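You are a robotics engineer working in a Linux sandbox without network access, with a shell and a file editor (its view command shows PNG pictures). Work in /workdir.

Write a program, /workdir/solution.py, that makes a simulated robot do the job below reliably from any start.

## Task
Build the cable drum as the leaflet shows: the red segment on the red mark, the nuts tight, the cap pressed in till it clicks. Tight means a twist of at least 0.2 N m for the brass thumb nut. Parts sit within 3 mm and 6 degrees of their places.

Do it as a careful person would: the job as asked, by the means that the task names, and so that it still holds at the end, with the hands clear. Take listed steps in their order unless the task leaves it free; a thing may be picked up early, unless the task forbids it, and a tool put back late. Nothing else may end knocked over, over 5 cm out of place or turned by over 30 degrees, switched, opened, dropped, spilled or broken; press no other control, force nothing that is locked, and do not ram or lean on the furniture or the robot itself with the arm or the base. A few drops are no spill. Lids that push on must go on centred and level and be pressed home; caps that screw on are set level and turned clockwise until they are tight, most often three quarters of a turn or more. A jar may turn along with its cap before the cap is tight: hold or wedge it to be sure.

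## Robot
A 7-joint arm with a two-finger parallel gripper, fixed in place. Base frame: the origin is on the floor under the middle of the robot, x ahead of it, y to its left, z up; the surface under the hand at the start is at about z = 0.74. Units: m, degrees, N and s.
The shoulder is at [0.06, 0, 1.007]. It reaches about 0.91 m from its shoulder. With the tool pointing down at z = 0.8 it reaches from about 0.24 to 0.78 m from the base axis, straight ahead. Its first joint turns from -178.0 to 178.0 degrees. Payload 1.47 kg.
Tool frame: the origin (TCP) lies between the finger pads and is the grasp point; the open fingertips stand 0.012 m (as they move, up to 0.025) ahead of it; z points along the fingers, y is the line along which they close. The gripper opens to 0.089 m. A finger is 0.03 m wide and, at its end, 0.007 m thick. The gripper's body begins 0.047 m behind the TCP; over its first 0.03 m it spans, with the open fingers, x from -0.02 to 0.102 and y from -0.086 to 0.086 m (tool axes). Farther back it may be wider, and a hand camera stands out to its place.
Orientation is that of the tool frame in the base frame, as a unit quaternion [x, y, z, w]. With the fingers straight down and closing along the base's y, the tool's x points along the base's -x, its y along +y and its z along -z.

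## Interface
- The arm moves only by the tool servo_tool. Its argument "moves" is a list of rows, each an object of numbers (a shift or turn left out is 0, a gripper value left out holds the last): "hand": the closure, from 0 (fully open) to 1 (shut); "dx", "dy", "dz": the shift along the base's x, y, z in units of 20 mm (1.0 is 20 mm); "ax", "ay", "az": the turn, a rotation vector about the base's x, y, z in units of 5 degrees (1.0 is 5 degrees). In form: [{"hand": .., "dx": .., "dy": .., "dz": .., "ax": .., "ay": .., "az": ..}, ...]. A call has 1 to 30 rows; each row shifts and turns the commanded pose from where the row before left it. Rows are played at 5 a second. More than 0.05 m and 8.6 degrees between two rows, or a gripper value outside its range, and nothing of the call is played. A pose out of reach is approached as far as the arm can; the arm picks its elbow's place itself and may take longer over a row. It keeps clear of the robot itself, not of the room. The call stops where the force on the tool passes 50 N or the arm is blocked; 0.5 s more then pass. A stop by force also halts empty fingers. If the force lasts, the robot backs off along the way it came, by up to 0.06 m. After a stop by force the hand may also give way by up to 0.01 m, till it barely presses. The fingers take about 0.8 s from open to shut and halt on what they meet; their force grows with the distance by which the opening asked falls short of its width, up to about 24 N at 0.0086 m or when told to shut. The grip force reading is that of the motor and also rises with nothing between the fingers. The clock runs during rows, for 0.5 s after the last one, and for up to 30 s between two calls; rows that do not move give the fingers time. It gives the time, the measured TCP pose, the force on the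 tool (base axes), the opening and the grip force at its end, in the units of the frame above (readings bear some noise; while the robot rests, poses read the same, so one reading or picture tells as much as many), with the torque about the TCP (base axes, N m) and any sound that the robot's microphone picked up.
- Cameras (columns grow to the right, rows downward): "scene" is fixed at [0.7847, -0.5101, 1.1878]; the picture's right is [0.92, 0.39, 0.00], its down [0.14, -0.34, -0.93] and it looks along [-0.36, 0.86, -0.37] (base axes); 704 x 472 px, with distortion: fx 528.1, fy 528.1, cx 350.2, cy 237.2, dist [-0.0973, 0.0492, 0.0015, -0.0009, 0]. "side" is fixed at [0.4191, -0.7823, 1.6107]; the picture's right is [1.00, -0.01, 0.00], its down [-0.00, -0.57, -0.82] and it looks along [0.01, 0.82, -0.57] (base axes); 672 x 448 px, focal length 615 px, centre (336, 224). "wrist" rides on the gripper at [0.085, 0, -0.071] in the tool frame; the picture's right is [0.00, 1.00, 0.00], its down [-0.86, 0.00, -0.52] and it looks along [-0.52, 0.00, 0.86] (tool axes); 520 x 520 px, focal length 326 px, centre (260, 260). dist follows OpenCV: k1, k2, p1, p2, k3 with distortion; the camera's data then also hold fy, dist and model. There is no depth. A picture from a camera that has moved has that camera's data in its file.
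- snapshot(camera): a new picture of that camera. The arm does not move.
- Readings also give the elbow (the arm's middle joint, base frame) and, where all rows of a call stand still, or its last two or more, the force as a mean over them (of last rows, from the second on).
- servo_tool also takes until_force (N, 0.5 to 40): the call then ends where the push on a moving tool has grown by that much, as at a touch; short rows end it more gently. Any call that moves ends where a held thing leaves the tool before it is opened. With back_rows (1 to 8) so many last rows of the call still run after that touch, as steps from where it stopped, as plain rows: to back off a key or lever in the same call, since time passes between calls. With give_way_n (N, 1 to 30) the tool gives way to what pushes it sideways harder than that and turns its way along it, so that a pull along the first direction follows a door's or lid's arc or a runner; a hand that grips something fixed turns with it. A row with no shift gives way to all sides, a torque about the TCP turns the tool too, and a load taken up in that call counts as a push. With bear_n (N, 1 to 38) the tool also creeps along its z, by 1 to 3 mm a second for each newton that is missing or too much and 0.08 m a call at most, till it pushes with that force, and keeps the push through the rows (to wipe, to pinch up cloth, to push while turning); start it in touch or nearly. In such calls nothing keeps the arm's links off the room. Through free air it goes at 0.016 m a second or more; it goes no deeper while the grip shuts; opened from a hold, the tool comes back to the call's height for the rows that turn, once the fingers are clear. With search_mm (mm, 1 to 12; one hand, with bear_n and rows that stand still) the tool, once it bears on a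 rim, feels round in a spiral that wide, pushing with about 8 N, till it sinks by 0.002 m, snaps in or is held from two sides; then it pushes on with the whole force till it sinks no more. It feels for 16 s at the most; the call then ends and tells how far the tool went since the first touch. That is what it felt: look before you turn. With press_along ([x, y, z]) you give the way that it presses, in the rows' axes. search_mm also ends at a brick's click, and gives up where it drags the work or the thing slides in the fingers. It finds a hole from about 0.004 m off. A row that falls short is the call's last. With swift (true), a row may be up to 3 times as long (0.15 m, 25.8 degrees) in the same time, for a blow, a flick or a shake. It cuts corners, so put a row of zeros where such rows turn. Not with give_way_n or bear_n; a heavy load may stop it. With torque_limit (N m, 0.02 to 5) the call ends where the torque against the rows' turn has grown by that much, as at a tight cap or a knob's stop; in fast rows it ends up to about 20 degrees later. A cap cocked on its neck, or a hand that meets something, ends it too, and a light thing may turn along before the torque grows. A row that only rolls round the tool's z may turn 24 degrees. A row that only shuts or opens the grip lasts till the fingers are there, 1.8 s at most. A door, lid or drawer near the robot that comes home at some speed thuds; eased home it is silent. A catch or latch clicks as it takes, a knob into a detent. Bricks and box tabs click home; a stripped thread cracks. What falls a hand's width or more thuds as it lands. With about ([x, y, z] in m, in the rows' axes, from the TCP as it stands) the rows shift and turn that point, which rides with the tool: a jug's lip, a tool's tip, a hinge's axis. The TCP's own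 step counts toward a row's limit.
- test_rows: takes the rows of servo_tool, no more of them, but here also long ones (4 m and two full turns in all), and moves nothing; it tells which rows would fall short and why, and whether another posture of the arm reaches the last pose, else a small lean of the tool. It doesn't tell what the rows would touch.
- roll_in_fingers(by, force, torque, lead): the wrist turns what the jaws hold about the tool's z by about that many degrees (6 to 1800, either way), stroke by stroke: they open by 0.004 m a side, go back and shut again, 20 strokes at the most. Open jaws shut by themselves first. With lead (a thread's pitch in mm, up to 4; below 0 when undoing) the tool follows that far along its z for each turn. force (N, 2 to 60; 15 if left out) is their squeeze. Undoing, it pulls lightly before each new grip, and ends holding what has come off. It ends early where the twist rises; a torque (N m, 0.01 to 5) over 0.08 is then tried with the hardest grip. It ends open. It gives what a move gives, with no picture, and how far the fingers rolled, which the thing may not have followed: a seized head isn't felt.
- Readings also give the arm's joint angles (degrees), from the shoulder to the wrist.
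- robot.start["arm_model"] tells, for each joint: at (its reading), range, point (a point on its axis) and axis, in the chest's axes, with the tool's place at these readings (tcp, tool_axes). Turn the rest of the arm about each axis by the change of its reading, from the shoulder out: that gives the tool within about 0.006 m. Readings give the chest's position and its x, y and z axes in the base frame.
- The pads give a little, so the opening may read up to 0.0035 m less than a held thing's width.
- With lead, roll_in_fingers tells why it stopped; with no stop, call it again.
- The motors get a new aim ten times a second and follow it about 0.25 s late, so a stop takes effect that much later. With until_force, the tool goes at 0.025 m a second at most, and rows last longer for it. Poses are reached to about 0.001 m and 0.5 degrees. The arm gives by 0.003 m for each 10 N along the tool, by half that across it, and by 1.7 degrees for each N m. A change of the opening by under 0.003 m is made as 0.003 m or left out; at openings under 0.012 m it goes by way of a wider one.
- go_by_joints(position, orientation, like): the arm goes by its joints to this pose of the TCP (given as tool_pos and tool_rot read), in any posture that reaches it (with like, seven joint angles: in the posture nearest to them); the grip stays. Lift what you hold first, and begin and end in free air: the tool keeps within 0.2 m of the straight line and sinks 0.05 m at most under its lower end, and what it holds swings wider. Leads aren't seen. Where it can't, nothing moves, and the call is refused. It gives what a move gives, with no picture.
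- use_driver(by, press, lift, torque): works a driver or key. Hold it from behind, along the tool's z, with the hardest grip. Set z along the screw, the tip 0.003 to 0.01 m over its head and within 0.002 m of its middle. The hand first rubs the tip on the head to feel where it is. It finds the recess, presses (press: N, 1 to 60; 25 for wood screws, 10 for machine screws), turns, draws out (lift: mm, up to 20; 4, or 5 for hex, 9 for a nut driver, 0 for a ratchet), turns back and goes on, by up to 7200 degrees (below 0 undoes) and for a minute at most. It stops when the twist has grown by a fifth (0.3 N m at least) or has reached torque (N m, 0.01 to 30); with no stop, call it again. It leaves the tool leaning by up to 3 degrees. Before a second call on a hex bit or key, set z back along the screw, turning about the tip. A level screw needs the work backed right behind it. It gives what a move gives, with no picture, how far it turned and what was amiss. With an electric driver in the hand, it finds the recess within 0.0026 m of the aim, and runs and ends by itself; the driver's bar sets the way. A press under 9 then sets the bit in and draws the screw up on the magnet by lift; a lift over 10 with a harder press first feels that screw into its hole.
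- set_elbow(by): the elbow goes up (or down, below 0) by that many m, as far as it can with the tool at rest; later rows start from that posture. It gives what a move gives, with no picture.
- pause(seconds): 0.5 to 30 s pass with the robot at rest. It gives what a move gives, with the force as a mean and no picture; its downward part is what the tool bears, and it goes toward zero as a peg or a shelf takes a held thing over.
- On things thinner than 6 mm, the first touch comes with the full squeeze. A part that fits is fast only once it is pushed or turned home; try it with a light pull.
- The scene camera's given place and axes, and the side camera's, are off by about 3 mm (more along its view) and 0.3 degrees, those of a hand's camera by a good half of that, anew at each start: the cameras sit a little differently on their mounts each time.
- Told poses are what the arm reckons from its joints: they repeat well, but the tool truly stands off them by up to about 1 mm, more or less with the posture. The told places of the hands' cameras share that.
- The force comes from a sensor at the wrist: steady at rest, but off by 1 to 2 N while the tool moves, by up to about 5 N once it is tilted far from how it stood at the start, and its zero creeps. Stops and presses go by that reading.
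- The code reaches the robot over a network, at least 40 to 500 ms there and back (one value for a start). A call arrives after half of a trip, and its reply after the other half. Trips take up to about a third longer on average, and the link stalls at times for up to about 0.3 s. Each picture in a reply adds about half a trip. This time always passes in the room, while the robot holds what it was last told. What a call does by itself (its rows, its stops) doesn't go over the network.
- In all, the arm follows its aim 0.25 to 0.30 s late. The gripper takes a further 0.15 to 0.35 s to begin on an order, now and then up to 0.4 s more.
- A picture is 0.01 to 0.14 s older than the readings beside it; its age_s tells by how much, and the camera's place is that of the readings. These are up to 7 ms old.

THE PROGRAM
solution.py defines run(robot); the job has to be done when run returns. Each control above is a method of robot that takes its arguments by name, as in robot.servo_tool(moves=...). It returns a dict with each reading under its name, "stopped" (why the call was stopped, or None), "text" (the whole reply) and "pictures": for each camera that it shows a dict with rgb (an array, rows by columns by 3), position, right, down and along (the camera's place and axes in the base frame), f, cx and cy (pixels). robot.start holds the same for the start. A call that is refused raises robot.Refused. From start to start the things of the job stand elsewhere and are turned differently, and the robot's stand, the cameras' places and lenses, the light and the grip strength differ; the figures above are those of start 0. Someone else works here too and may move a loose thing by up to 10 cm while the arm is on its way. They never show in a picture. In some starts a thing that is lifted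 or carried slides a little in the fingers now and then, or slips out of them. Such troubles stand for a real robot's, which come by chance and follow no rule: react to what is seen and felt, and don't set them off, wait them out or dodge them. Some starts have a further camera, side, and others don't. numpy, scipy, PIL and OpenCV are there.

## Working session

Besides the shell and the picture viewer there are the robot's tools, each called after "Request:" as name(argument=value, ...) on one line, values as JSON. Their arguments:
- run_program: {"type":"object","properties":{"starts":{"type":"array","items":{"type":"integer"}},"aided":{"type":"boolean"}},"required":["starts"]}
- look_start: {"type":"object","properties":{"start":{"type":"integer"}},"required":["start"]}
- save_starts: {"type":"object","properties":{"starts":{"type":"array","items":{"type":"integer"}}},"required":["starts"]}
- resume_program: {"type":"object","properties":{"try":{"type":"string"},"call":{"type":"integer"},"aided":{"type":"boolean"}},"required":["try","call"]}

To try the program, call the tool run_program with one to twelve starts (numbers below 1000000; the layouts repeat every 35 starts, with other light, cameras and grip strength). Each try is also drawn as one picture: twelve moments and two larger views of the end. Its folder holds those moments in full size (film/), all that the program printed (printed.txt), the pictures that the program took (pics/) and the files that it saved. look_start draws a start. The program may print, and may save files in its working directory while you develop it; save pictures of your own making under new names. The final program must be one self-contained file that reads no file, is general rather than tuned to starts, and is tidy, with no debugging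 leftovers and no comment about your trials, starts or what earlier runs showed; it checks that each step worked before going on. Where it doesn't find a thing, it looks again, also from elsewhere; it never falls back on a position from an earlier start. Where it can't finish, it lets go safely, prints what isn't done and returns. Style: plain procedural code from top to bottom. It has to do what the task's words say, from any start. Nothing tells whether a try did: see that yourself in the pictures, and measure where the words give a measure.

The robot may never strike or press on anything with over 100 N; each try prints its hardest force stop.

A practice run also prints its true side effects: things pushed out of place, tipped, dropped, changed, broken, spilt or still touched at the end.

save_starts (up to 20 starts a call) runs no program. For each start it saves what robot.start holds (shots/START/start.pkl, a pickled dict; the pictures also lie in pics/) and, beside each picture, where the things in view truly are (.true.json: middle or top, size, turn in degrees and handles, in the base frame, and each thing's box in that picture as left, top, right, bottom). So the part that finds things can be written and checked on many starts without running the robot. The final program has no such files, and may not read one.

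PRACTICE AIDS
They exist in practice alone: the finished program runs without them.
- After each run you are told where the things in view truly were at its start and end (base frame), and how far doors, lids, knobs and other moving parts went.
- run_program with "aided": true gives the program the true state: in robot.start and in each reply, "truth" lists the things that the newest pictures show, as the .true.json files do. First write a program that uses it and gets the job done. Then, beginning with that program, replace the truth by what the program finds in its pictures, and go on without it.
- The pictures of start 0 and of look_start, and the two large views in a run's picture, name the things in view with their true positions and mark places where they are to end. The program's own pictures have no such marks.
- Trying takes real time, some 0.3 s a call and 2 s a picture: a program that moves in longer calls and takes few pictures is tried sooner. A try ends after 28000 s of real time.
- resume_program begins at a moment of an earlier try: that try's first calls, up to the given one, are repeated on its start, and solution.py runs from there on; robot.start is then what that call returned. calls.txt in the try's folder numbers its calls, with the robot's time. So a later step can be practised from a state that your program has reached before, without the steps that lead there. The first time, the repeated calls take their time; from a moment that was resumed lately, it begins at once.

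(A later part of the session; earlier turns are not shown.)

```bash
cd /workdir && cat src/60_grasps.py src/70_handling.py
```

```text
# ---------------------------------------------------------------- planning grasps

SEGMENT_SKIN = skin(MODELS["white"]["solids"][0], 0.003)


def symmetries(kind):
    """The turns that leave a part as it is."""
    spins = [about(Z, angle) for angle in range(0, 360, 15)] if kind in ROUND else [np.eye(3)]
    flips = [np.eye(3), about(Y, 180)] if kind in (*SEGMENTS, "sleeve") else [np.eye(3)]
    return np.array([pose(rotation=spin @ flip) for flip in flips for spin in spins])


def squared_up(kind, frame):
    """The same pose of a round part, spun so that its x axis is level."""
    axis = frame[:3, 2]
    if kind not in ROUND or abs(axis[2]) > 0.999:
        return frame
    level = unit(np.cross(Z, axis))
    return pose(frame[:3, 3], np.c_[level, np.cross(axis, level), axis])


def make_hold(frame, width, tilt, aside, depth, cost):
    """Fingers that close along a frame's y on its origin, which lies aside of their middle and behind their tips."""
    tool = frame @ pose(rotation=tool_rotation(0, tilt)) @ pose((-aside, 0, depth - fingertip(width)))
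    return {"tool": tool, "width": width, "tilt": tilt, "cost": cost, "tip": np.eye(4), "gaps": (0.016, 0.008)}


def skewed(hold, frame, axis, degrees):
    """The hold for fingers that come askew and wide open, so that closing them turns a segment about an axis of a frame."""
    rise = frame[:3, 2] * 0.012 * norm(np.cross(axis, Z)) * abs(np.sin(np.radians(degrees)))
    tip = shifted(frame @ pose(rotation=about(axis, degrees)) @ inverse(frame), rise)
    x, y, z = apply(inverse(tip @ hold["tool"]), SEGMENT_SKIN).T
    gap = round(2 * abs(y[(abs(x) < 0.016) & (z < 0.026)]).max(initial=0.012) - hold["width"], 3)
    return dict(hold, tip=tip, gaps=(gap + 0.012, gap + 0.007), cost=hold["cost"] + 3 + abs(degrees) / 5)


def round_holds(width, low, high, tilts):
    """Holds across a cylinder, rated by how much of its length the pads touch."""
    holds, heights = [], np.arange(low, high, 0.0005)
    for tilt in tilts:
        asides = (0,) if tilt % 180 == 0 else (-0.01, -0.005, 0, 0.005, 0.01)
        for aside, depth in itertools.product(asides, np.arange(-0.008, 0.0081, 0.002)):
            hold = make_hold(pose((0, 0, (low + high) / 2)), width, tilt, aside, depth, 0)
            x, _, z = apply(inverse(hold["tool"]), heights[:, None] * Z).T
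            touch = ((abs(x) < 0.015) & (z < fingertip(width))).sum() * 0.0005
            if touch >= 0.0055:
                untouched = max(min(0.016, high - low) - touch, 0)
                holds.append(dict(hold, cost=untouched * 120 + abs(aside) * 30 + abs(depth - 0.004) * 20))
    return holds


def end_holds(length, middle):
    """Holds of a round part by its two end faces."""
    frame = pose((0, 0, middle), np.c_[Y, Z, X])
    return [make_hold(frame, length, 0, aside, depth, 1.5 - depth * 100 + abs(aside) * 60)
            for aside in (0, -0.005, 0.005, -0.01, 0.01) for depth in (-0.002, 0.002, 0.005)]


def shank_holds():
    """Holds of the pin by the end of its shank, with its head clear of the fingers."""
    head = spheres_on(MODELS["pin"]["solids"][-2:], 0.003, 0)[:, :3]
    return [dict(hold, cost=hold["cost"] + 2) for hold in round_holds(0.006, -0.0335, -0.0215, range(-170, 180, 20))
            if min(distance(solid, head).min() for solid in placed(finger_solids(0.006), hold["tool"])) > 0.002]


def segment_holds():
    """Holds across the rim of a segment, and across its flat faces for one that lies on its side."""
    holds, skews = [], (-32, -25, -18, -10, 10, 18, 25, 32)
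    for angle, side, tilt in itertools.product((0, -7, 7, -14, 14), (0, 180), (0, -7, 7, -15, 15, -25, 25, 38)):
        frame = pose((0, -RIM_RADIUS, 0), about(Z, angle)) @ pose((0, RIM_RADIUS - 0.0008, 0), about(Z, side))
        upper_half = (-0.0023 - 0.015 * abs(np.sin(np.radians(tilt)))) / np.cos(np.radians(tilt))
        for depth in (0.005, 0, -0.004, upper_half):
            cost = abs(angle) / 16 + abs(tilt) / 30 + (0.005 - depth) * 100 + 2 * (depth < -0.005)
            hold = make_hold(frame, 0.0236, tilt, 0, depth, cost)
            holds.append(hold)
            if angle == 0 and depth >= 0:
                holds += [skewed(hold, frame, X, skew) for skew in skews]
            if abs(angle) != 7 and abs(tilt) > 20 and depth in (0, upper_half):
                holds += [skewed(hold, frame, Z, skew) for skew in skews]
    for over, tilt, depth in itertools.product((-90, 90), (0, -15, 15, -30, 30, 45), (0.004, 0, -0.003)):
        frame = pose((0, -0.001, 0), about(X, over))
        hold = make_hold(frame, 0.024, tilt, 0, depth, 1 + abs(tilt) / 40 + (0.004 - depth) * 80)
        holds += [hold] + [skewed(hold, frame, axis, skew) for skew in skews for axis in (X, Z)]
    return holds


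def cheek_holds():
    """Holds of the cheek by its boss."""
    holds = []
    for spin, tilt in itertools.product(range(0, 360, 15), (0, -8, 8, -15, 15)):
        depth = 0.0055 - 0.015 * abs(np.sin(np.radians(tilt)))
        holds.append(make_hold(pose((0, 0, 0.0075), about(Z, spin)), 0.0456, tilt, 0, depth, abs(tilt) / 12))
    return holds


HOLDS = {
    "red": segment_holds(),
    "white": segment_holds(),
    "sleeve": round_holds(0.016, -0.012, 0.012, range(-90, 91, 10)) + end_holds(0.024, 0),
    "nut": round_holds(0.0254, -0.002, 0.008, range(-180, 180, 10)) + end_holds(0.016, 0),
    "pin": round_holds(0.018, -0.0075, 0.0075, range(-180, 180, 10)) + shank_holds() + end_holds(0.041, -0.013),
    "cap": round_holds(0.032, -0.005, 0.005, range(-180, 180, 10)) + end_holds(0.02, -0.005),
    "cheek": cheek_holds(),
}
RELEASE_GAP = 0.007


def hand_corners(opening):
    """A few outermost points of the hand, for a first quick test of room."""
    corners = np.vstack([skin(solid, 1) for solid in finger_solids(opening)[:4] + finger_solids(opening)[-2:] + HAND_BODY])
    return np.c_[corners, np.full(len(corners), 0.0005)]


def rough_costs(job, tools, width, solids):
    """A first cost of many tool poses: the arm's strain and the lean of the hand, infinite where it cannot be."""
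    cost = np.where(tools[:, 2, 2] < -0.3, 1 + tools[:, 2, 2] + 2 * tools[:, 2, 1] ** 2 + shunning(job, tools), np.inf)
    usable = np.flatnonzero(np.isfinite(cost))
    for first in range(0, len(usable), 2000):
        batch = usable[first:first + 2000]
        batch = batch[clearance(tools[batch], hand_corners(width + RELEASE_GAP), np.zeros((len(batch), 0, 3)), solids) >= 0]
        free = cost[batch]
        cost[usable[first:first + 2000]] = np.inf
        if len(batch):
            cost[batch] = free + strain(*solve_arm(job, tools[batch])[:2])
    return cost


def approach_pose(tool):
    """The pose drawn back along the fingers."""
    return tool @ pose((0, 0, -0.04))


def hand_cost(job, tool, width, gap, solids):
    """The cost of coming to a pose with open fingers, closing them there, and going up with a load, or the reverse."""
    way = [tool, tool @ pose((0, 0, -0.015)), approach_pose(tool)]
    opened = rate_poses(job, way, hand_spheres(width + gap), solids).max()
    if np.isinf(opened):
        return opened
    way_up = [tool, shifted(tool, Z * 0.015), shifted(tool, Z * 0.035)]
    return max(opened, rate_poses(job, way_up, hand_spheres(width), solids).max())


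def best_of(job, tools, costs, width, gaps, solids, count=6):
    """Of tool poses with rough costs, the cheapest that passes the full test, as (cost, index, gap)."""
    best = (np.inf, None, None)
    for index in np.argsort(costs)[:count]:
        for rank, gap in enumerate(gaps):
            cost = costs[index] + 0.5 * rank
            if cost < best[0]:
                cost += hand_cost(job, tools[index], width, gap, solids)
            if cost < best[0]:
                best = (cost, index, gap)
    return best


def plan_move(job, part, goals, holds):
    """The best way to take a part and bring it to one of the goals, given as (pose, cost); None if there is none."""
    kind, solids = part["kind"], obstacles(job, part)
    sources, (targets, target_costs) = squared_up(kind, part["pose"]) @ symmetries(kind), map(np.array, zip(*goals))
    options, plans = [], []
    for width in {hold["width"] for hold in holds}:
        group = [hold for hold in holds if hold["width"] == width]
        tools = np.array([sources @ hold["tip"] @ hold["tool"] for hold in group])
        options += zip(group, tools, rough_costs(job, tools.reshape(-1, 4, 4), width, solids).reshape(len(group), -1))
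    for hold, tools, costs in sorted(options, key=lambda option: option[0]["cost"] + option[2].min()):
        if hold["cost"] + costs.min() >= min([plan["cost"] - 0.3 for plan in plans], default=np.inf):
            break
        place_costs = target_costs + rough_costs(job, targets @ hold["tool"], hold["width"], solids)
        if hold["cost"] + costs.min() + place_costs.min() >= min([plan["cost"] - 0.3 for plan in plans], default=np.inf):
            continue
        pick_cost, source, gap = best_of(job, tools, costs, hold["width"], hold["gaps"], solids)
        if np.isfinite(pick_cost):
            place_cost, target, _ = best_of(job, targets @ hold["tool"], place_costs, hold["width"], (RELEASE_GAP,), solids)
            if np.isfinite(place_cost):
                plans.append({"cost": hold["cost"] + pick_cost + place_cost, "hold": hold, "gap": gap,
                              "source": sources[source], "target": targets[target]})
    return min(plans, key=lambda plan: plan["cost"], default=None)


def plan_placing(job, goals):
    """The best of the goals for the part as it sits in the hand, as the part's pose; None if there is none."""
    solids, width = obstacles(job), round(job["reading"]["opening"], 3)
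    targets, costs = map(np.array, zip(*goals))
    tools = targets @ inverse(job["grip"])
    costs = costs + rough_costs(job, tools, width, solids)
    costs += [angle_between(tool[:3, 0], tool_pose(job)[:3, 0]) / 400 for tool in tools]
    cost, index, _ = best_of(job, tools, costs, width, (RELEASE_GAP,), solids, 60)
    return targets[index] if np.isfinite(cost) else None


def free_spots(job, part, room):
    """A few places on the board or the table with room around them, within easy reach and away from the edge."""
    cells = CELLS[::4, ::4].reshape(-1, 3)
    points = apply(job["kit"], cells)
    board, table = (flat_distance("box", solid[1], *(cells - solid[3][:3, 3])[:, :2].T) for solid in (BOARD, TABLE))
    points[:, 2] = job["kit"][2, 3] + np.where(board < 0, 0, TABLE_TOP)
    standing = [solid for solid in obstacles(job, part) if solid[1] not in (BOARD[1], TABLE[1])]
    space = np.min([distance(solid, points + Z * 0.012) for solid in standing], 0)
    reach = norm((points - job["arm"]["shoulder"])[:, :2], axis=1)
    cost = abs(reach - 0.48) * 6 + np.maximum(room + 0.04 - space, 0) * 30 + norm(points - part["pose"][:3, 3], axis=1)
    cost += np.maximum(TABLE_FRONT + 0.13 - cells[:, 1], 0) * 15
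    cost[(space < room) | (abs(board) < room * 0.7) | (table > -room - 0.015)] = np.inf
    spots = []
    while len(spots) < 4 and np.isfinite(cost.min()):
        spots.append((points[cost.argmin()], cost.min() * 0.3))
        cost[norm(points - spots[-1][0], axis=1) < 0.07] = np.inf
    return spots


# For each kind, the tilts at which it may be let go, as (tilt it settles at, tilts), the most useful attitude first.
RESTS = {"red": [(0, (0,)), (0, (30, 40))], "white": [(0, (0,)), (0, (30, 40))], "cheek": [(0, (0,))],
         "sleeve": [(0, (0, 15)), (90, (90, 70))], "nut": [(0, (0, 12, 24)), (90, (90, 102, 55))],
         "cap": [(0, (0, 12, 24)), (90, (80, 100))], "pin": [(90, (90, 75, 105, 60, 120))]}


def resting_goals(job, part, settled, tilts):
    """Goals that set a part down at free spots, or let it go just over them; a lying part points away from the robot."""
    kind, goals = part["kind"], []
    if kind == "cheek":
        return [(job["kit"] @ CHEEK_REST @ pose(rotation=about(Z, yaw)), 0) for yaw in range(0, 360, 30)]
    for spot, cost in free_spots(job, part, 0.055 if kind in SEGMENTS else 0.035):
        inward = (job["arm"]["shoulder"] - spot) * [1, 1, 0]
        for yaw, tilt in itertools.product(range(0, 360, 20), {side * tilt for tilt in tilts for side in (-1, 1)}):
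            rotation = about(Z, yaw) @ about(X if kind in SEGMENTS else Y, tilt)
            awkward = abs(abs(tilt) - settled) / 20 + (angle_between(rotation[:, 2] * [1, 1, 0], inward) / 90 if settled else 0)
            lowest = (MODELS[kind]["edges"][:, :3] @ rotation[2]).min()
            goals += [(pose(spot + Z * (gap - lowest), rotation), cost + awkward + gap * 250) for gap in (0, 0.003, 0.007)]
    return goals


def plan_aside(job, part):
    """The best way to lay a part down elsewhere, upright or a step nearer to that, with the goals that it chose from."""
    best = (np.inf, None, None)
    for rank, rest in enumerate(RESTS[part["kind"]]):
        goals = resting_goals(job, part, *rest)
        plan = plan_move(job, part, goals, HOLDS[part["kind"]]) if best[0] > 4 * rank + 1 else None
        if plan: log(" aside plan", (round(float(plan["cost"]), 2), show_hold(plan["hold"]), where(job, plan["target"])))  #D
        if plan and plan["cost"] + 4 * rank < best[0]:
            best = (plan["cost"] + 4 * rank, plan, goals)
    return best[1:]


# ---------------------------------------------------------------- taking and setting down

# Where in the kit frame to look next for a cheek that is not where it was seen last.
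CHEEK_SPOTS = [(0.255, 0), (0.13, -0.1), (0.255, 0), (0.42, 0), (0.35, -0.13), (0, 0), (-0.2, -0.05), (-0.4, -0.03)]


def look_around(job, target, away, without=None):
    """Two views of a point: from above, and from the side."""
    outward = unit((target - job["arm"]["shoulder"]) * [1, 1, 0])
    set_hand(job, OPEN)
    return (look(job, target, away, Z, outward, without)
            + look(job, target, away, unit(Z + 0.7 * np.cross(outward, Z)), about(Z, -50) @ outward, without))


def inspect(job, part):
    """Looks closely at a loose part and what lies around it; tells whether it is there, with its pose renewed."""
    kind, blockers = part["kind"], obstacles(job, part)
    away = {"cheek": 0.29, "red": 0.19, "white": 0.19}.get(kind, 0.15)
    views = look_around(job, part["pose"][:3, 3], away, None if kind == "cheek" else part)
    if not views:
        return False
    if kind == "cheek":
        score, frame = search_cheek(job, views, part["pose"], blockers)
    else:
        score, frame = search_part(job, views, kind, part["pose"], blockers, LIFTS)
        for guess in [frame @ pose(X * along) for along in ((0, -0.024, 0.024) if kind in SEGMENTS else (0,))]:
            if score < GOOD_FIT and norm((guess - part["pose"])[:2, 3]) > 0.006:
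                other = search_part(job, views, kind, guess, blockers, LIFTS)
                score, frame = other if other[0] > score else (score, frame)
    log(" inspect", kind, [v["n"] for v in views], round(score, 2), where(job, frame), "moved", mm(frame[:3, 3] - part["pose"][:3, 3]), off(kind, frame))  #D
    as_expected = kind != "cheek" and norm((frame - part["pose"])[:2, 3]) < 0.015
    there = score > (FAIR_FIT if as_expected else GOOD_FIT) and (kind == "cheek" or not overlaps(job, kind, frame, part))
    if there:
        part["pose"], part["sure"] = frame, score > GOOD_FIT
    elif kind == "cheek":
        part["pose"] = job["kit"] @ pose((*CHEEK_SPOTS[int(part["tries"]) % len(CHEEK_SPOTS)], 0.013))
    else:
        doubt(job, part)
    keep_track(job, views)
    return there and any(other is part for other in job["parts"])


def take(job, part, plan):
    """Grips a part as planned, after a last look at it, and lifts it; tells whether it is in the hand."""
    kind, hold, blockers = part["kind"], plan["hold"], obstacles(job, part)
    set_hand(job, hold["width"] + plan["gap"])
    if not travel(job, approach_pose(plan["source"] @ hold["tip"] @ hold["tool"])):
        return False
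    view = take_view(job)
    frame = fit([view], MODELS[kind], plan["source"], blockers, (5, 3, 2), (0.0005, 0.0005, 0.001, 0.002, 0.002, 0.01))
    score = edge_quality([view], MODELS[kind], frame, blockers)
    log(" last look", view["n"], round(score, 2), mm(difference(frame, plan["source"])), off(kind, plan["source"]))  #D
    if score < (0.25 if kind in ROUND else 0.4):
        if not part["sure"]:
            doubt(job, part)
        return False
    frame = frame @ hold["tip"]
    goal = frame @ hold["tool"]
    arrived = glide(job, goal @ pose((0, 0, -0.004)), 0.004, 0, until_force=6) and glide(job, goal, 0.002, 1, until_force=6)
    if not arrived and norm(difference(goal, tool_pose(job))[:3]) > 0.003:
        log(" blocked", mm(difference(goal, tool_pose(job))))  #D
        glide(job, approach_pose(goal))
        job["shunned"].append(goal)
        return False
    set_hand(job, 0)
    log(" gripped", job["reading"]["opening"], mm(difference(goal, tool_pose(job))), job["reading"]["wrist_force"])  #D
    job["held"], job["grip"], job["slipped"] = part, inverse(tool_pose(job)) @ frame, False
    job["grip"][1, 3] = inverse(hold["tool"])[1, 3]
    if not -0.003 < job["reading"]["opening"] - hold["width"] < hold["gaps"][1] - 0.005:
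        let_go(job, max(job["reading"]["opening"], hold["width"]))
        job["shunned"].append(goal)
        return False
    glide(job, shifted(tool_pose(job), Z * (0.035 if frame[2, 3] > job["kit"][2, 3] + 0.003 else 0.02)), 0.012)
    if not has_dropped(job):
        leave_edge(job)
    log(" lifted", where(job, frame), "to", where(job, tool_pose(job) @ job["grip"]))  #D
    return not has_dropped(job)


def let_go(job, width):
    """Opens the fingers a little and draws them back."""
    job["held"]["pose"], job["held"] = tool_pose(job) @ job["grip"], None
    set_hand(job, width + RELEASE_GAP)
    glide(job, approach_pose(tool_pose(job)), 0.008)


def recover_dropped(job):
    """Searches for the part that has left the fingers, first where it fell."""
    log(" DROPPED", where(job, tool_pose(job)))  #D
    part, job["held"] = job["held"], None
    print(f"The {NAMES[part['kind']]} slipped out of the fingers and is searched for.")
    spot = np.r_[(tool_pose(job) @ job["grip"])[:2, 3], job["kit"][2, 3] + 0.02]
    part["pose"] = pose(spot)
    if part["kind"] != "cheek":
        forget(job, part)
    glide(job, raised(job, tool_pose(job), 0.18))
    if part["kind"] == "cheek":
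        inspect(job, part)
    else:
        keep_track(job, look_around(job, spot, 0.26))


def measure_grip(job, view, slid=False):
    """Renews where the part sits between the fingers, where it may have slid; tells whether that was found."""
    kind, blockers, tool = job["held"]["kind"], obstacles(job), view["tool"]
    shape, expected, axes = MODELS[kind], view["tool"] @ job["grip"], view["tool"][:3, :3]
    frame = fit([view], shape, expected, blockers, (5, 3, 2, 2), (0.0007, 0.001, 0.0007, 0.005, 0.01, 0.005), axes)
    score = edge_quality([view], shape, frame, blockers)
    log("  grip", view["n"], round(score, 2), mm(difference(inverse(tool) @ frame, job["grip"])), off(kind, expected, axes))  #D
    slid = slid or norm((frame - expected)[:3, 3]) > 0.0015
    if slid or score < 0.6:
        best, places = 0 if slid else score + 0.05, expected[:3, 3] + SQUARE[:, [0, 2, 1]] @ axes.T * 0.01
        swung = [about(axes[:, 1], angle) @ expected[:3, :3] for angle in range(-28, 29, 4)]
        ranked = rank_poses(job, [view], kind, [(rotation, places) for rotation in swung])
        twisted = [expected @ pose(rotation=about(Z, angle)) for angle in (range(-9, 10, 3) if kind in SEGMENTS else (0,))]
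        for other in twisted + rank_poses(job, [view], kind, [(other[:3, :3], places) for other in twisted])[:3] + ranked[:4]:
            other = fit([view], shape, other, blockers, (8, 5, 3, 2, 2, 2), (0.004, 0.001, 0.004, 0.01, 0.02, 0.02), axes)
            slide, other_score = difference(other, expected), edge_quality([view], shape, other, blockers)
            merit = other_score - 10 * norm(slide[:3]) - (0.9 if kind in ROUND else 0.35) * norm(slide[3:])
            if merit > best:
                best, score, frame, slid = merit, other_score, other, True
        if slid: log("  slid", view["n"], round(score, 2), mm(difference(inverse(tool) @ frame, job["grip"])), off(kind, frame, axes))  #D
    found = score > (0.15 if kind == "pin" else 0.25)
    if found:
        job["grip"] = inverse(tool) @ frame
    return found


def tool_for(job, target):
    """The tool pose that puts the held part at a pose, leaving a round part's spin as it falls."""
    if job["held"]["kind"] in ROUND:
        held = tool_pose(job) @ job["grip"]
        target = pose(target[:3, 3], swing(held[:3, 2], target[:3, 2]) @ held[:3, :3])
    return target @ inverse(job["grip"])


def carry(job, goals, level=0.0, exact=False):
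    """Brings the held part over the best goal, at least to a level, and measures its grip; gives that goal and the view."""
    for _ in range(3):
        target = plan_placing(job, goals)
        if target is None:
            log("  carry failed", target is None)  #D
            break
        above = shifted(target, Z * max(level - target[2, 3], 0.015))
        if not travel(job, above @ inverse(job["grip"])) or has_dropped(job):
            log("  carry failed", target is None)  #D
            break
        view, before = take_view(job), job["grip"]
        if not measure_grip(job, view) and exact:
            break
        change = difference(job["grip"], before)
        if norm(change[:3]) < 0.003 and norm(change[3:]) < 0.06:
            return target, view
    return None, None


def set_down(job, goals):
    """Carries the held part to one of the places of rest and leaves it there; tells whether it got there."""
    target, _ = carry(job, goals)
    if target is None:
        return False
    glide(job, tool_for(job, target), 0.003, 1, until_force=5)
    if not has_dropped(job):
        let_go(job, job["reading"]["opening"])
    return not job["held"]


def move_aside(job, part):
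    """Brings a part that cannot be built in as it lies to a free spot; tells whether it got there."""
    plan, goals = plan_aside(job, part)
    return plan is not None and take(job, part, plan) and set_down(job, goals)


def empty_hand(job):
    """Leaves the hand empty after a step that went wrong, with every part's place known."""
    for rest in RESTS[job["held"]["kind"]] if job["held"] else []:
        if job["held"] and not has_dropped(job):
            set_down(job, resting_goals(job, job["held"], *rest))
    if job["held"] and not has_dropped(job):
        glide(job, shifted(tool_pose(job), -Z * 0.25), 0.004, until_force=5)
    if has_dropped(job):
        recover_dropped(job)
    elif job["held"]:
        let_go(job, job["reading"]["opening"])
```

```bash
cd /workdir && cat src/80_job.py
```

```text
# ---------------------------------------------------------------- building

# The leaflet's steps in their order, each with the pose of its part in the kit frame.
SEATS = ([("red", pose(polar(RIM_RADIUS, RED_SLOT, RIM_TOP - 0.012), about(Z, RED_SLOT - 90)))]
         + [("white", pose(polar(RIM_RADIUS, slot, RIM_TOP - 0.012), about(Z, slot - 90))) for slot in WHITE_SLOTS]
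         + [("sleeve", pose(stud + Z * (RIM_TOP - 0.012))) for stud in STUDS] + [("cheek", pose(Z * CHEEK_TOP))]
         + [("nut", pose(stud + Z * (CHEEK_TOP + 0.008))) for stud in STUDS[::-1]]
         + [("pin", pose(ANCHOR + Z * (CHEEK_TOP + 0.0075))), ("cap", pose(Z * (TUBE_TOP + 0.005)))])
# How far over its seat a part meets what it goes onto, and how far over it the part may be let go.
ENTRY = {"red": 0.024, "white": 0.024, "sleeve": 0.046, "cheek": 0.0305, "nut": 0.017, "pin": 0.026, "cap": 0.01}
STAYS_PROUD = {"sleeve": 0.028, "nut": 0.011, "pin": 0.016, "cap": 0.004}
TAPS = MM * np.array([(0, 0), (-1.2, 0), (1.2, 0), (-2.4, 0), (2.4, 0), (-0.6, 1.2), (-0.6, -1.2)])
PITCH, TIGHT, NUT_OPENING, SIDE_GIVE = 0.00125, 0.2, 0.034, 0.00015


def the_cheek(job):
    return next(part for part in job["parts"] if part["kind"] == "cheek")


def built_solids(job, without=None):
    """The solids of the parts that are built in, but one."""
    built = [part for part in job["parts"] if part["built"] and part is not without]
    return [solid for part in built for solid in placed(MODELS[part["kind"]]["solids"], part["pose"])]


def follow_drum(job):
    """Measures the drum anew, in case the board has been pushed."""
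    views, covers = look_around(job, apply(job["kit"], Z * RIM_TOP), 0.24), built_solids(job)
    if not views:
        return
    frame = fit(views, HUB, job["kit"], covers, (14, 10, 7, 5, 3, 2), (0.01, 0.01, 1e-5, 1e-5, 1e-5, 0.1))
    log(" drum", mm(difference(frame, job["kit"])), edge_quality(views, HUB, frame, covers), edge_quality(views, HUB, job["kit"], covers))  #D
    if edge_quality(views, HUB, frame, covers) > edge_quality(views, HUB, job["kit"], covers) + 0.1:
        for part in job["parts"]:
            part["pose"] = frame @ inverse(job["kit"]) @ part["pose"] if part["built"] else part["pose"]
        job["kit"] = frame


def anchor_seat(job, seat):
    """The pin's seat, midway between the segment's hole and that of the cheek, which turns a little with the nuts."""
    cheek, views = the_cheek(job), look_around(job, seat[:3, 3], 0.16)
    if views:
        slack = (0.002, 0.002, 0.0002, 1e-4, 1e-4, 0.03)
        cheek["pose"] = fit(views, MODELS["cheek"], cheek["pose"], obstacles(job, cheek), (6, 4, 3, 2), slack)
    log("anchor", where(job, cheek["pose"]), mm((apply(cheek["pose"], ANCHOR) - seat[:3, 3]) @ job["kit"][:3, :3]))  #D
    return shifted(seat, (apply(cheek["pose"], ANCHOR) - seat[:3, 3]) * [0.5, 0.5, 0])


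def sighted(job, view, target):
    """The target as this view of the drum shows it, which takes out the arm's own error at this posture."""
    own = the_cheek(job) if job["held"]["kind"] == "pin" else None
    shape, frame = (MODELS["cheek"], own["pose"]) if own else (HUB, job["kit"])
    covers = built_solids(job, own) + placed(MODELS[job["held"]["kind"]]["solids"], view["tool"] @ job["grip"])
    return fit([view], shape, frame, covers, (4, 3, 2), (0.0003, 0.0003, 0.00005, 1e-4, 1e-4, 0.001)) @ inverse(frame) @ target


def tap_in(job, goal, taps, allowed):
    """Lowers the tool to a goal, and a little aside of it each time the part lands on a rim; tells whether it got down."""
    side, top = unit(goal[:3, 1] * [1, 1, 0]), tool_pose(job)[2, 3] - goal[2, 3]
    for ahead, aside in taps:
        aim = shifted(goal, np.cross(Z, side) * ahead + side * aside)
        glide(job, shifted(aim, Z * top), 0.004, 0)
        follow(job, [shifted(aim, Z * height) for height in np.linspace(top, -0.002, int(top / 0.0025) + 3)], 1, until_force=8)
        height = tool_pose(job)[2, 3] - goal[2, 3]
        log("  lowered", mm(difference(tool_pose(job), goal)), job["reading"]["wrist_force"])  #D
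        if has_dropped(job) or height < allowed:
            return not has_dropped(job)
        top = min(top, height + 0.004)
    return False


def lower_in(job, seat, target, view):
    """Lowers the held part onto its pins, stud or hole, aiming anew when it does not go in; tells whether it went in."""
    allowed, start = max(0.003, STAYS_PROUD.get(job["held"]["kind"], 0) - (target - seat)[2, 3]), tool_pose(job)[2, 3]
    for attempt, count in enumerate((1, 3, len(TAPS), len(TAPS))):
        goal = tool_for(job, sighted(job, view, target))
        if tap_in(job, goal, TAPS[:count], allowed):
            return True
        if has_dropped(job):
            break
        glide(job, shifted(goal, Z * (start - goal[2, 3])), 0.006)
        view = take_view(job)
        if has_dropped(job) or not measure_grip(job, view, slid=attempt == 2):
            break
    return False


def shows_seated(job, views, part, seat):
    """Whether the views show a part in its seat."""
    if not views:
        return False
    shape, blockers = MODELS[part["kind"]], obstacles(job, part)
    frame = fit(views, shape, seat, blockers, (4, 3, 2), (0.001, 0.001, 0.0003, 0.005, 0.005, 0.01))
    score = edge_quality(views, shape, frame, blockers)
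    log("  seated", [view["n"] for view in views], round(score, 2), mm(difference(frame, seat)), off(part["kind"], seat))  #D
    return score > 0.3 and norm((frame - seat)[:3, 3]) < 0.002


def seat_goals(kind, seat):
    """The seat, and places part of the way down from which a sleeve, the pin, or a segment held leaning drops home."""
    if kind in SEGMENTS:
        pivot = np.array((0, -0.004, -0.012))
        return [(seat, 0)] + [(seat @ pose(pivot + Z * 0.007, about(X, lean)) @ pose(-pivot), 1 + lean ** 2 / 12)
                              for lean in (0, 2, 4, 6)]
    heights = {"sleeve": (0, 0.012, 0.024), "pin": (0, 0.006, 0.012)}.get(kind, (0,))
    spins = range(0, 360, 15) if kind in ROUND else (0,)
    return [(seat @ pose(Z * height, about(Z, spin)), height * 50) for height in heights for spin in spins]


def upright_at(job, fingertips, opening):
    """The tool pose that points straight down, turned as it is now, with the fingertips at a point."""
    axes = tool_pose(job)[:3, :3]
    return pose(fingertips + Z * fingertip(opening), swing(axes[:, 2], -Z) @ axes)


def roll_rows(degrees):
    """Rows that roll the upright tool clockwise and down along the thread, or back if the angle is below 0."""
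    count = int(abs(degrees) / 23) + 1
    return [{"az": -degrees / count / 5, "dz": -max(degrees, 0) / count / 360 * PITCH / 0.02}] * count


def wind_back(job, fingertips, degrees):
    """Opens the fingers round the nut, centres them on it once the arm is free of load, and rolls the wrist back."""
    set_hand(job, NUT_OPENING)
    centring = rows_along(tool_pose(job), sweep(tool_pose(job), upright_at(job, fingertips, 0.0254), 0.004))
    command(job, "servo_tool", moves=centring + roll_rows(-degrees) + [{}])


def twist_felt(job, fingertips):
    """Turns the nut on in small steps with the hardest grip; gives the greatest twist that the wrist felt."""
    wind_back(job, fingertips, 40)
    zero, twist = np.mean([command(job, "pause", seconds=0.5)["torque"][2] for _ in range(3)]), 0
    set_hand(job, 0)
    for _ in range(13):
        twist = max(twist, command(job, "servo_tool", moves=roll_rows(3))["torque"][2] - zero)
        if twist > 1.2 * TIGHT:
            break
    log("  twist", round(twist, 2), job["reading"]["grasp_force"])  #D
    return twist


def tighten(job, seat):
    """Runs a nut down its stud stroke by stroke, following its sideways pull, and twists it fast; tells whether it is tight."""
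    fingertips, twists = np.r_[(tool_pose(job) @ job["grip"])[:2, 3], seat[2, 3] + 0.0022], []
    for stroke in range(17):
        wind_back(job, fingertips, max(job["reading"]["joint angles"][6] + 135, 0))
        reply = command(job, "servo_tool", moves=[{"hand": 1}] + roll_rows(270), torque_limit=0.12)
        fingertips[:2] += 0.6 * SIDE_GIVE * np.array(reply["wrist_force"][:2])
        if reply["stopped"] or stroke > 9:
            twists.append(twist_felt(job, fingertips))
            if max(twists) > (1.2 if len(twists) < 4 else 1.04) * TIGHT:
                print(f"The nut is tight at {max(twists):.2f} N m.")
                return True
    return False


def press_down(job, point):
    """Pushes with the shut fingertips down to a point, as far as a gentle force takes them."""
    set_hand(job, 0)
    goal = upright_at(job, point, 0)
    if travel(job, shifted(goal, Z * 0.03)):
        glide(job, goal, 0.002, until_force=10)
        glide(job, shifted(goal, Z * 0.04), 0.008)
    set_hand(job, 0.05)


def press_cap(job, seat):
    """Presses the cap with the shut fingertips, harder each time, until it clicks; tells whether it did."""
    set_hand(job, 0)
    top = upright_at(job, seat[:3, 3] + Z * 0.005, 0)
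    for options in ({"bear_n": 25}, {"bear_n": 38, "give_way_n": 4}, {"bear_n": 38}):
        glide(job, shifted(top, Z * 0.008), 0.008)
        glide(job, top, 0.003, until_force=4)
        command(job, "servo_tool", moves=[{}] * 15, **options)
        if job["clicked"]:
            break
    else:
        glide(job, shifted(top, -Z * 0.01), 0.002, 0, until_force=8)
    glide(job, shifted(top, Z * 0.04), 0.008)
    set_hand(job, 0.05)
    return job["clicked"]


def is_seated(job, part, seat):
    """Whether a part is seen in its seat, from where the hand is or else on a closer look."""
    return shows_seated(job, [take_view(job)], part, seat) or shows_seated(job, look_around(job, seat[:3, 3], 0.16), part, seat)


def build_in(job, seat):
    """Carries the held part to its seat and puts it home; tells whether it is there."""
    part, kind = job["held"], job["held"]["kind"]
    job["clicked"] = False
    target, view = carry(job, seat_goals(kind, seat), seat[2, 3] + ENTRY[kind] + 0.005, exact=True)
    if target is None or not lower_in(job, seat, target, view):
        return False
    width = job["reading"]["opening"]
    fast = kind == "nut" and tighten(job, seat)
    let_go(job, width)
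    fast = fast or (kind == "cap" and press_cap(job, seat))
    seated = is_seated(job, part, seat)
    if not seated and kind in (*SEGMENTS, "pin"):
        press_down(job, seat[:3, 3] + Z * MODELS[kind]["edges"][:, 2].max())
        seated = is_seated(job, part, seat)
    if fast or seated:
        part["pose"], part["built"] = seat, True
    if fast and not seated:
        job["amiss"].append(f"the {NAMES[kind]} is fast but was not seen in its seat")
    if seated and not fast and kind in ("nut", "cap"):
        job["amiss"].append(f"the {NAMES[kind]} " + ("is not tight" if kind == "nut" else "has not clicked"))
    return part["built"]


def fitting_holds(kind):
    """The holds with which a part can be built in; those that bring the camera too low to see the seat cost more."""
    holds = [hold for hold in HOLDS[kind] if hold["tilt"] == 0 or kind not in ("nut", "cap")]
    return [dict(hold, cost=hold["cost"] + max(-hold["tilt"], 0) / 24) for hold in holds
            if abs(hold["tool"][2, 1]) < 0.1 and hold["width"] > 0.01 and np.allclose(hold["tip"], np.eye(4))]


def next_part(job, kind):
    """The loose part of a kind to try next: first one that lies on the drum, else the least tried; None if none is found."""
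    for look_again in (False, True, True):
        if look_again:
            take_stock(job)
        loose = [part for part in job["parts"] if part["kind"] == kind and not part["built"]]
        if loose:
            return min(loose, key=lambda part: part["tries"] - 3 * (norm((part["pose"] - job["kit"])[:2, 3]) < 0.105))
    return None


def do_step(job, kind, place):
    """Builds in one part of a kind at its place in the kit; tells whether that worked."""
    for _ in range(12):
        seat = anchor_seat(job, job["kit"] @ place) if kind == "pin" else job["kit"] @ place
        part = next_part(job, kind)
        if part is None:
            break
        part["tries"] += 1
        if not inspect(job, part):
            continue
        plan = plan_move(job, part, seat_goals(kind, seat), fitting_holds(kind))
        log(" plan", plan and (round(float(plan["cost"]), 2), show_hold(plan["hold"]), where(job, plan["target"] @ plan["hold"]["tool"])))  #D
        taken = plan is not None and take(job, part, plan)
        if taken and build_in(job, seat):
            return True
        if not plan and move_aside(job, part):
            part["tries"] -= 0.7
        elif not plan and not job["held"] and not part["sure"]:
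            doubt(job, part)
        missed = taken and not has_dropped(job)
        empty_hand(job)
        if missed:
            print(f"The {NAMES[kind]} did not go in and was put down again.")
            follow_drum(job)
    return False


def measure_kit(job, far_views):
    """Guesses the kit's pose from far views and measures it from close by; tells whether the hub was there."""
    job["kit"], job["mount"] = guess_kit(far_views), np.eye(4)
    job["leaflet"] = job["kit"] @ LEAFLET_PLACE
    job["parts"] = [{"kind": "cheek", "pose": job["kit"] @ CHEEK_REST, "built": False, "tries": 0}]
    hub, (right, back, _) = apply(job["kit"], Z * 0.04), job["kit"][:3, :3].T
    views = look(job, hub, 0.27, Z, back)
    if not views:
        return False
    job["kit"] = fit(views, LAYOUT, job["kit"], [], (20, 14, 8, 5, 3), (0.01, 0.01, 0.001, 1e-4, 1e-4, 0.1))
    for away, wish, heading in ((0.2, right + 1.5 * Z, right), (0.17, back + 3 * Z, back), (0.2, 1.5 * Z - right, -right)):
        views += look(job, hub, away, wish, heading)
    score = calibrate(job, views)
    log("kit", round(score, 2), job["kit"][:3, 3] * 1e3, mm(difference(job["mount"], np.eye(4))))  #D
    job["parts"][0]["pose"], job["leaflet"] = job["kit"] @ CHEEK_REST, find_leaflet(job, far_views + views)
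    log("leaflet", where(job, job["leaflet"]))  #D
    measure_wood(job, views)
    return score > 0.5


def locate_kit(job):
    """Finds the kit, with further views from the hand's first place if need be; tells whether it was found."""
    views, first_place = [make_view(job, picture) for picture in job["robot"].start["pictures"].values()], tool_pose(job)
    for heading in (0, 60, 120):
        if measure_kit(job, views):
            return True
        if travel(job, pose(first_place[:3, 3], tool_rotation(heading, 40))):
            views.append(take_view(job))
    return measure_kit(job, views)


def build(job):
    """Goes through the leaflet's steps, and stops at one that fails."""
    for index, (kind, place) in enumerate(SEATS):
        if index < sum(part["built"] for part in job["parts"]): continue  #D
        log("STEP", kind, round(time.process_time()))  #D
        if not do_step(job, kind, place):
            job["amiss"].append("still to be built in: " + ", ".join(NAMES[kind] for kind, _ in SEATS[index:]))
            return


def run(robot):
    """Finds the kit and its parts, builds the drum, and tells what is not done."""
    LOG["file"] = open("log.txt", "w")  #D
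    start = robot.start
    job = {"robot": robot, "reading": start, "arm": arm_sizes(start),
           "mount": np.eye(4),  # how the wrist camera sits off its told pose
           "parts": [],  # every part found, with its kind and pose
           "held": None,  # the part in the hand; "grip" is its pose in the tool frame
           "decoys": [],  # finds that a closer look did not bear out
           "shunned": [],  # tool poses at which something went wrong
           "rounds": 0,  # how often the bench has been looked over
           "clicked": False, "slipped": False, "amiss": []}
    job["camera_on_tool"] = inverse(tool_pose(job)) @ camera_pose(start["pictures"]["wrist"])
    if not locate_kit(job):
        print("Not done: the drum's hub was not found, so nothing is built.")
        return
    take_stock(job)
    build(job)
    glide(job, raised(job, tool_pose(job), 0.2))
    print("Not done: " + "; ".join(job["amiss"]) + "." if job["amiss"] else "The drum is built.")
```

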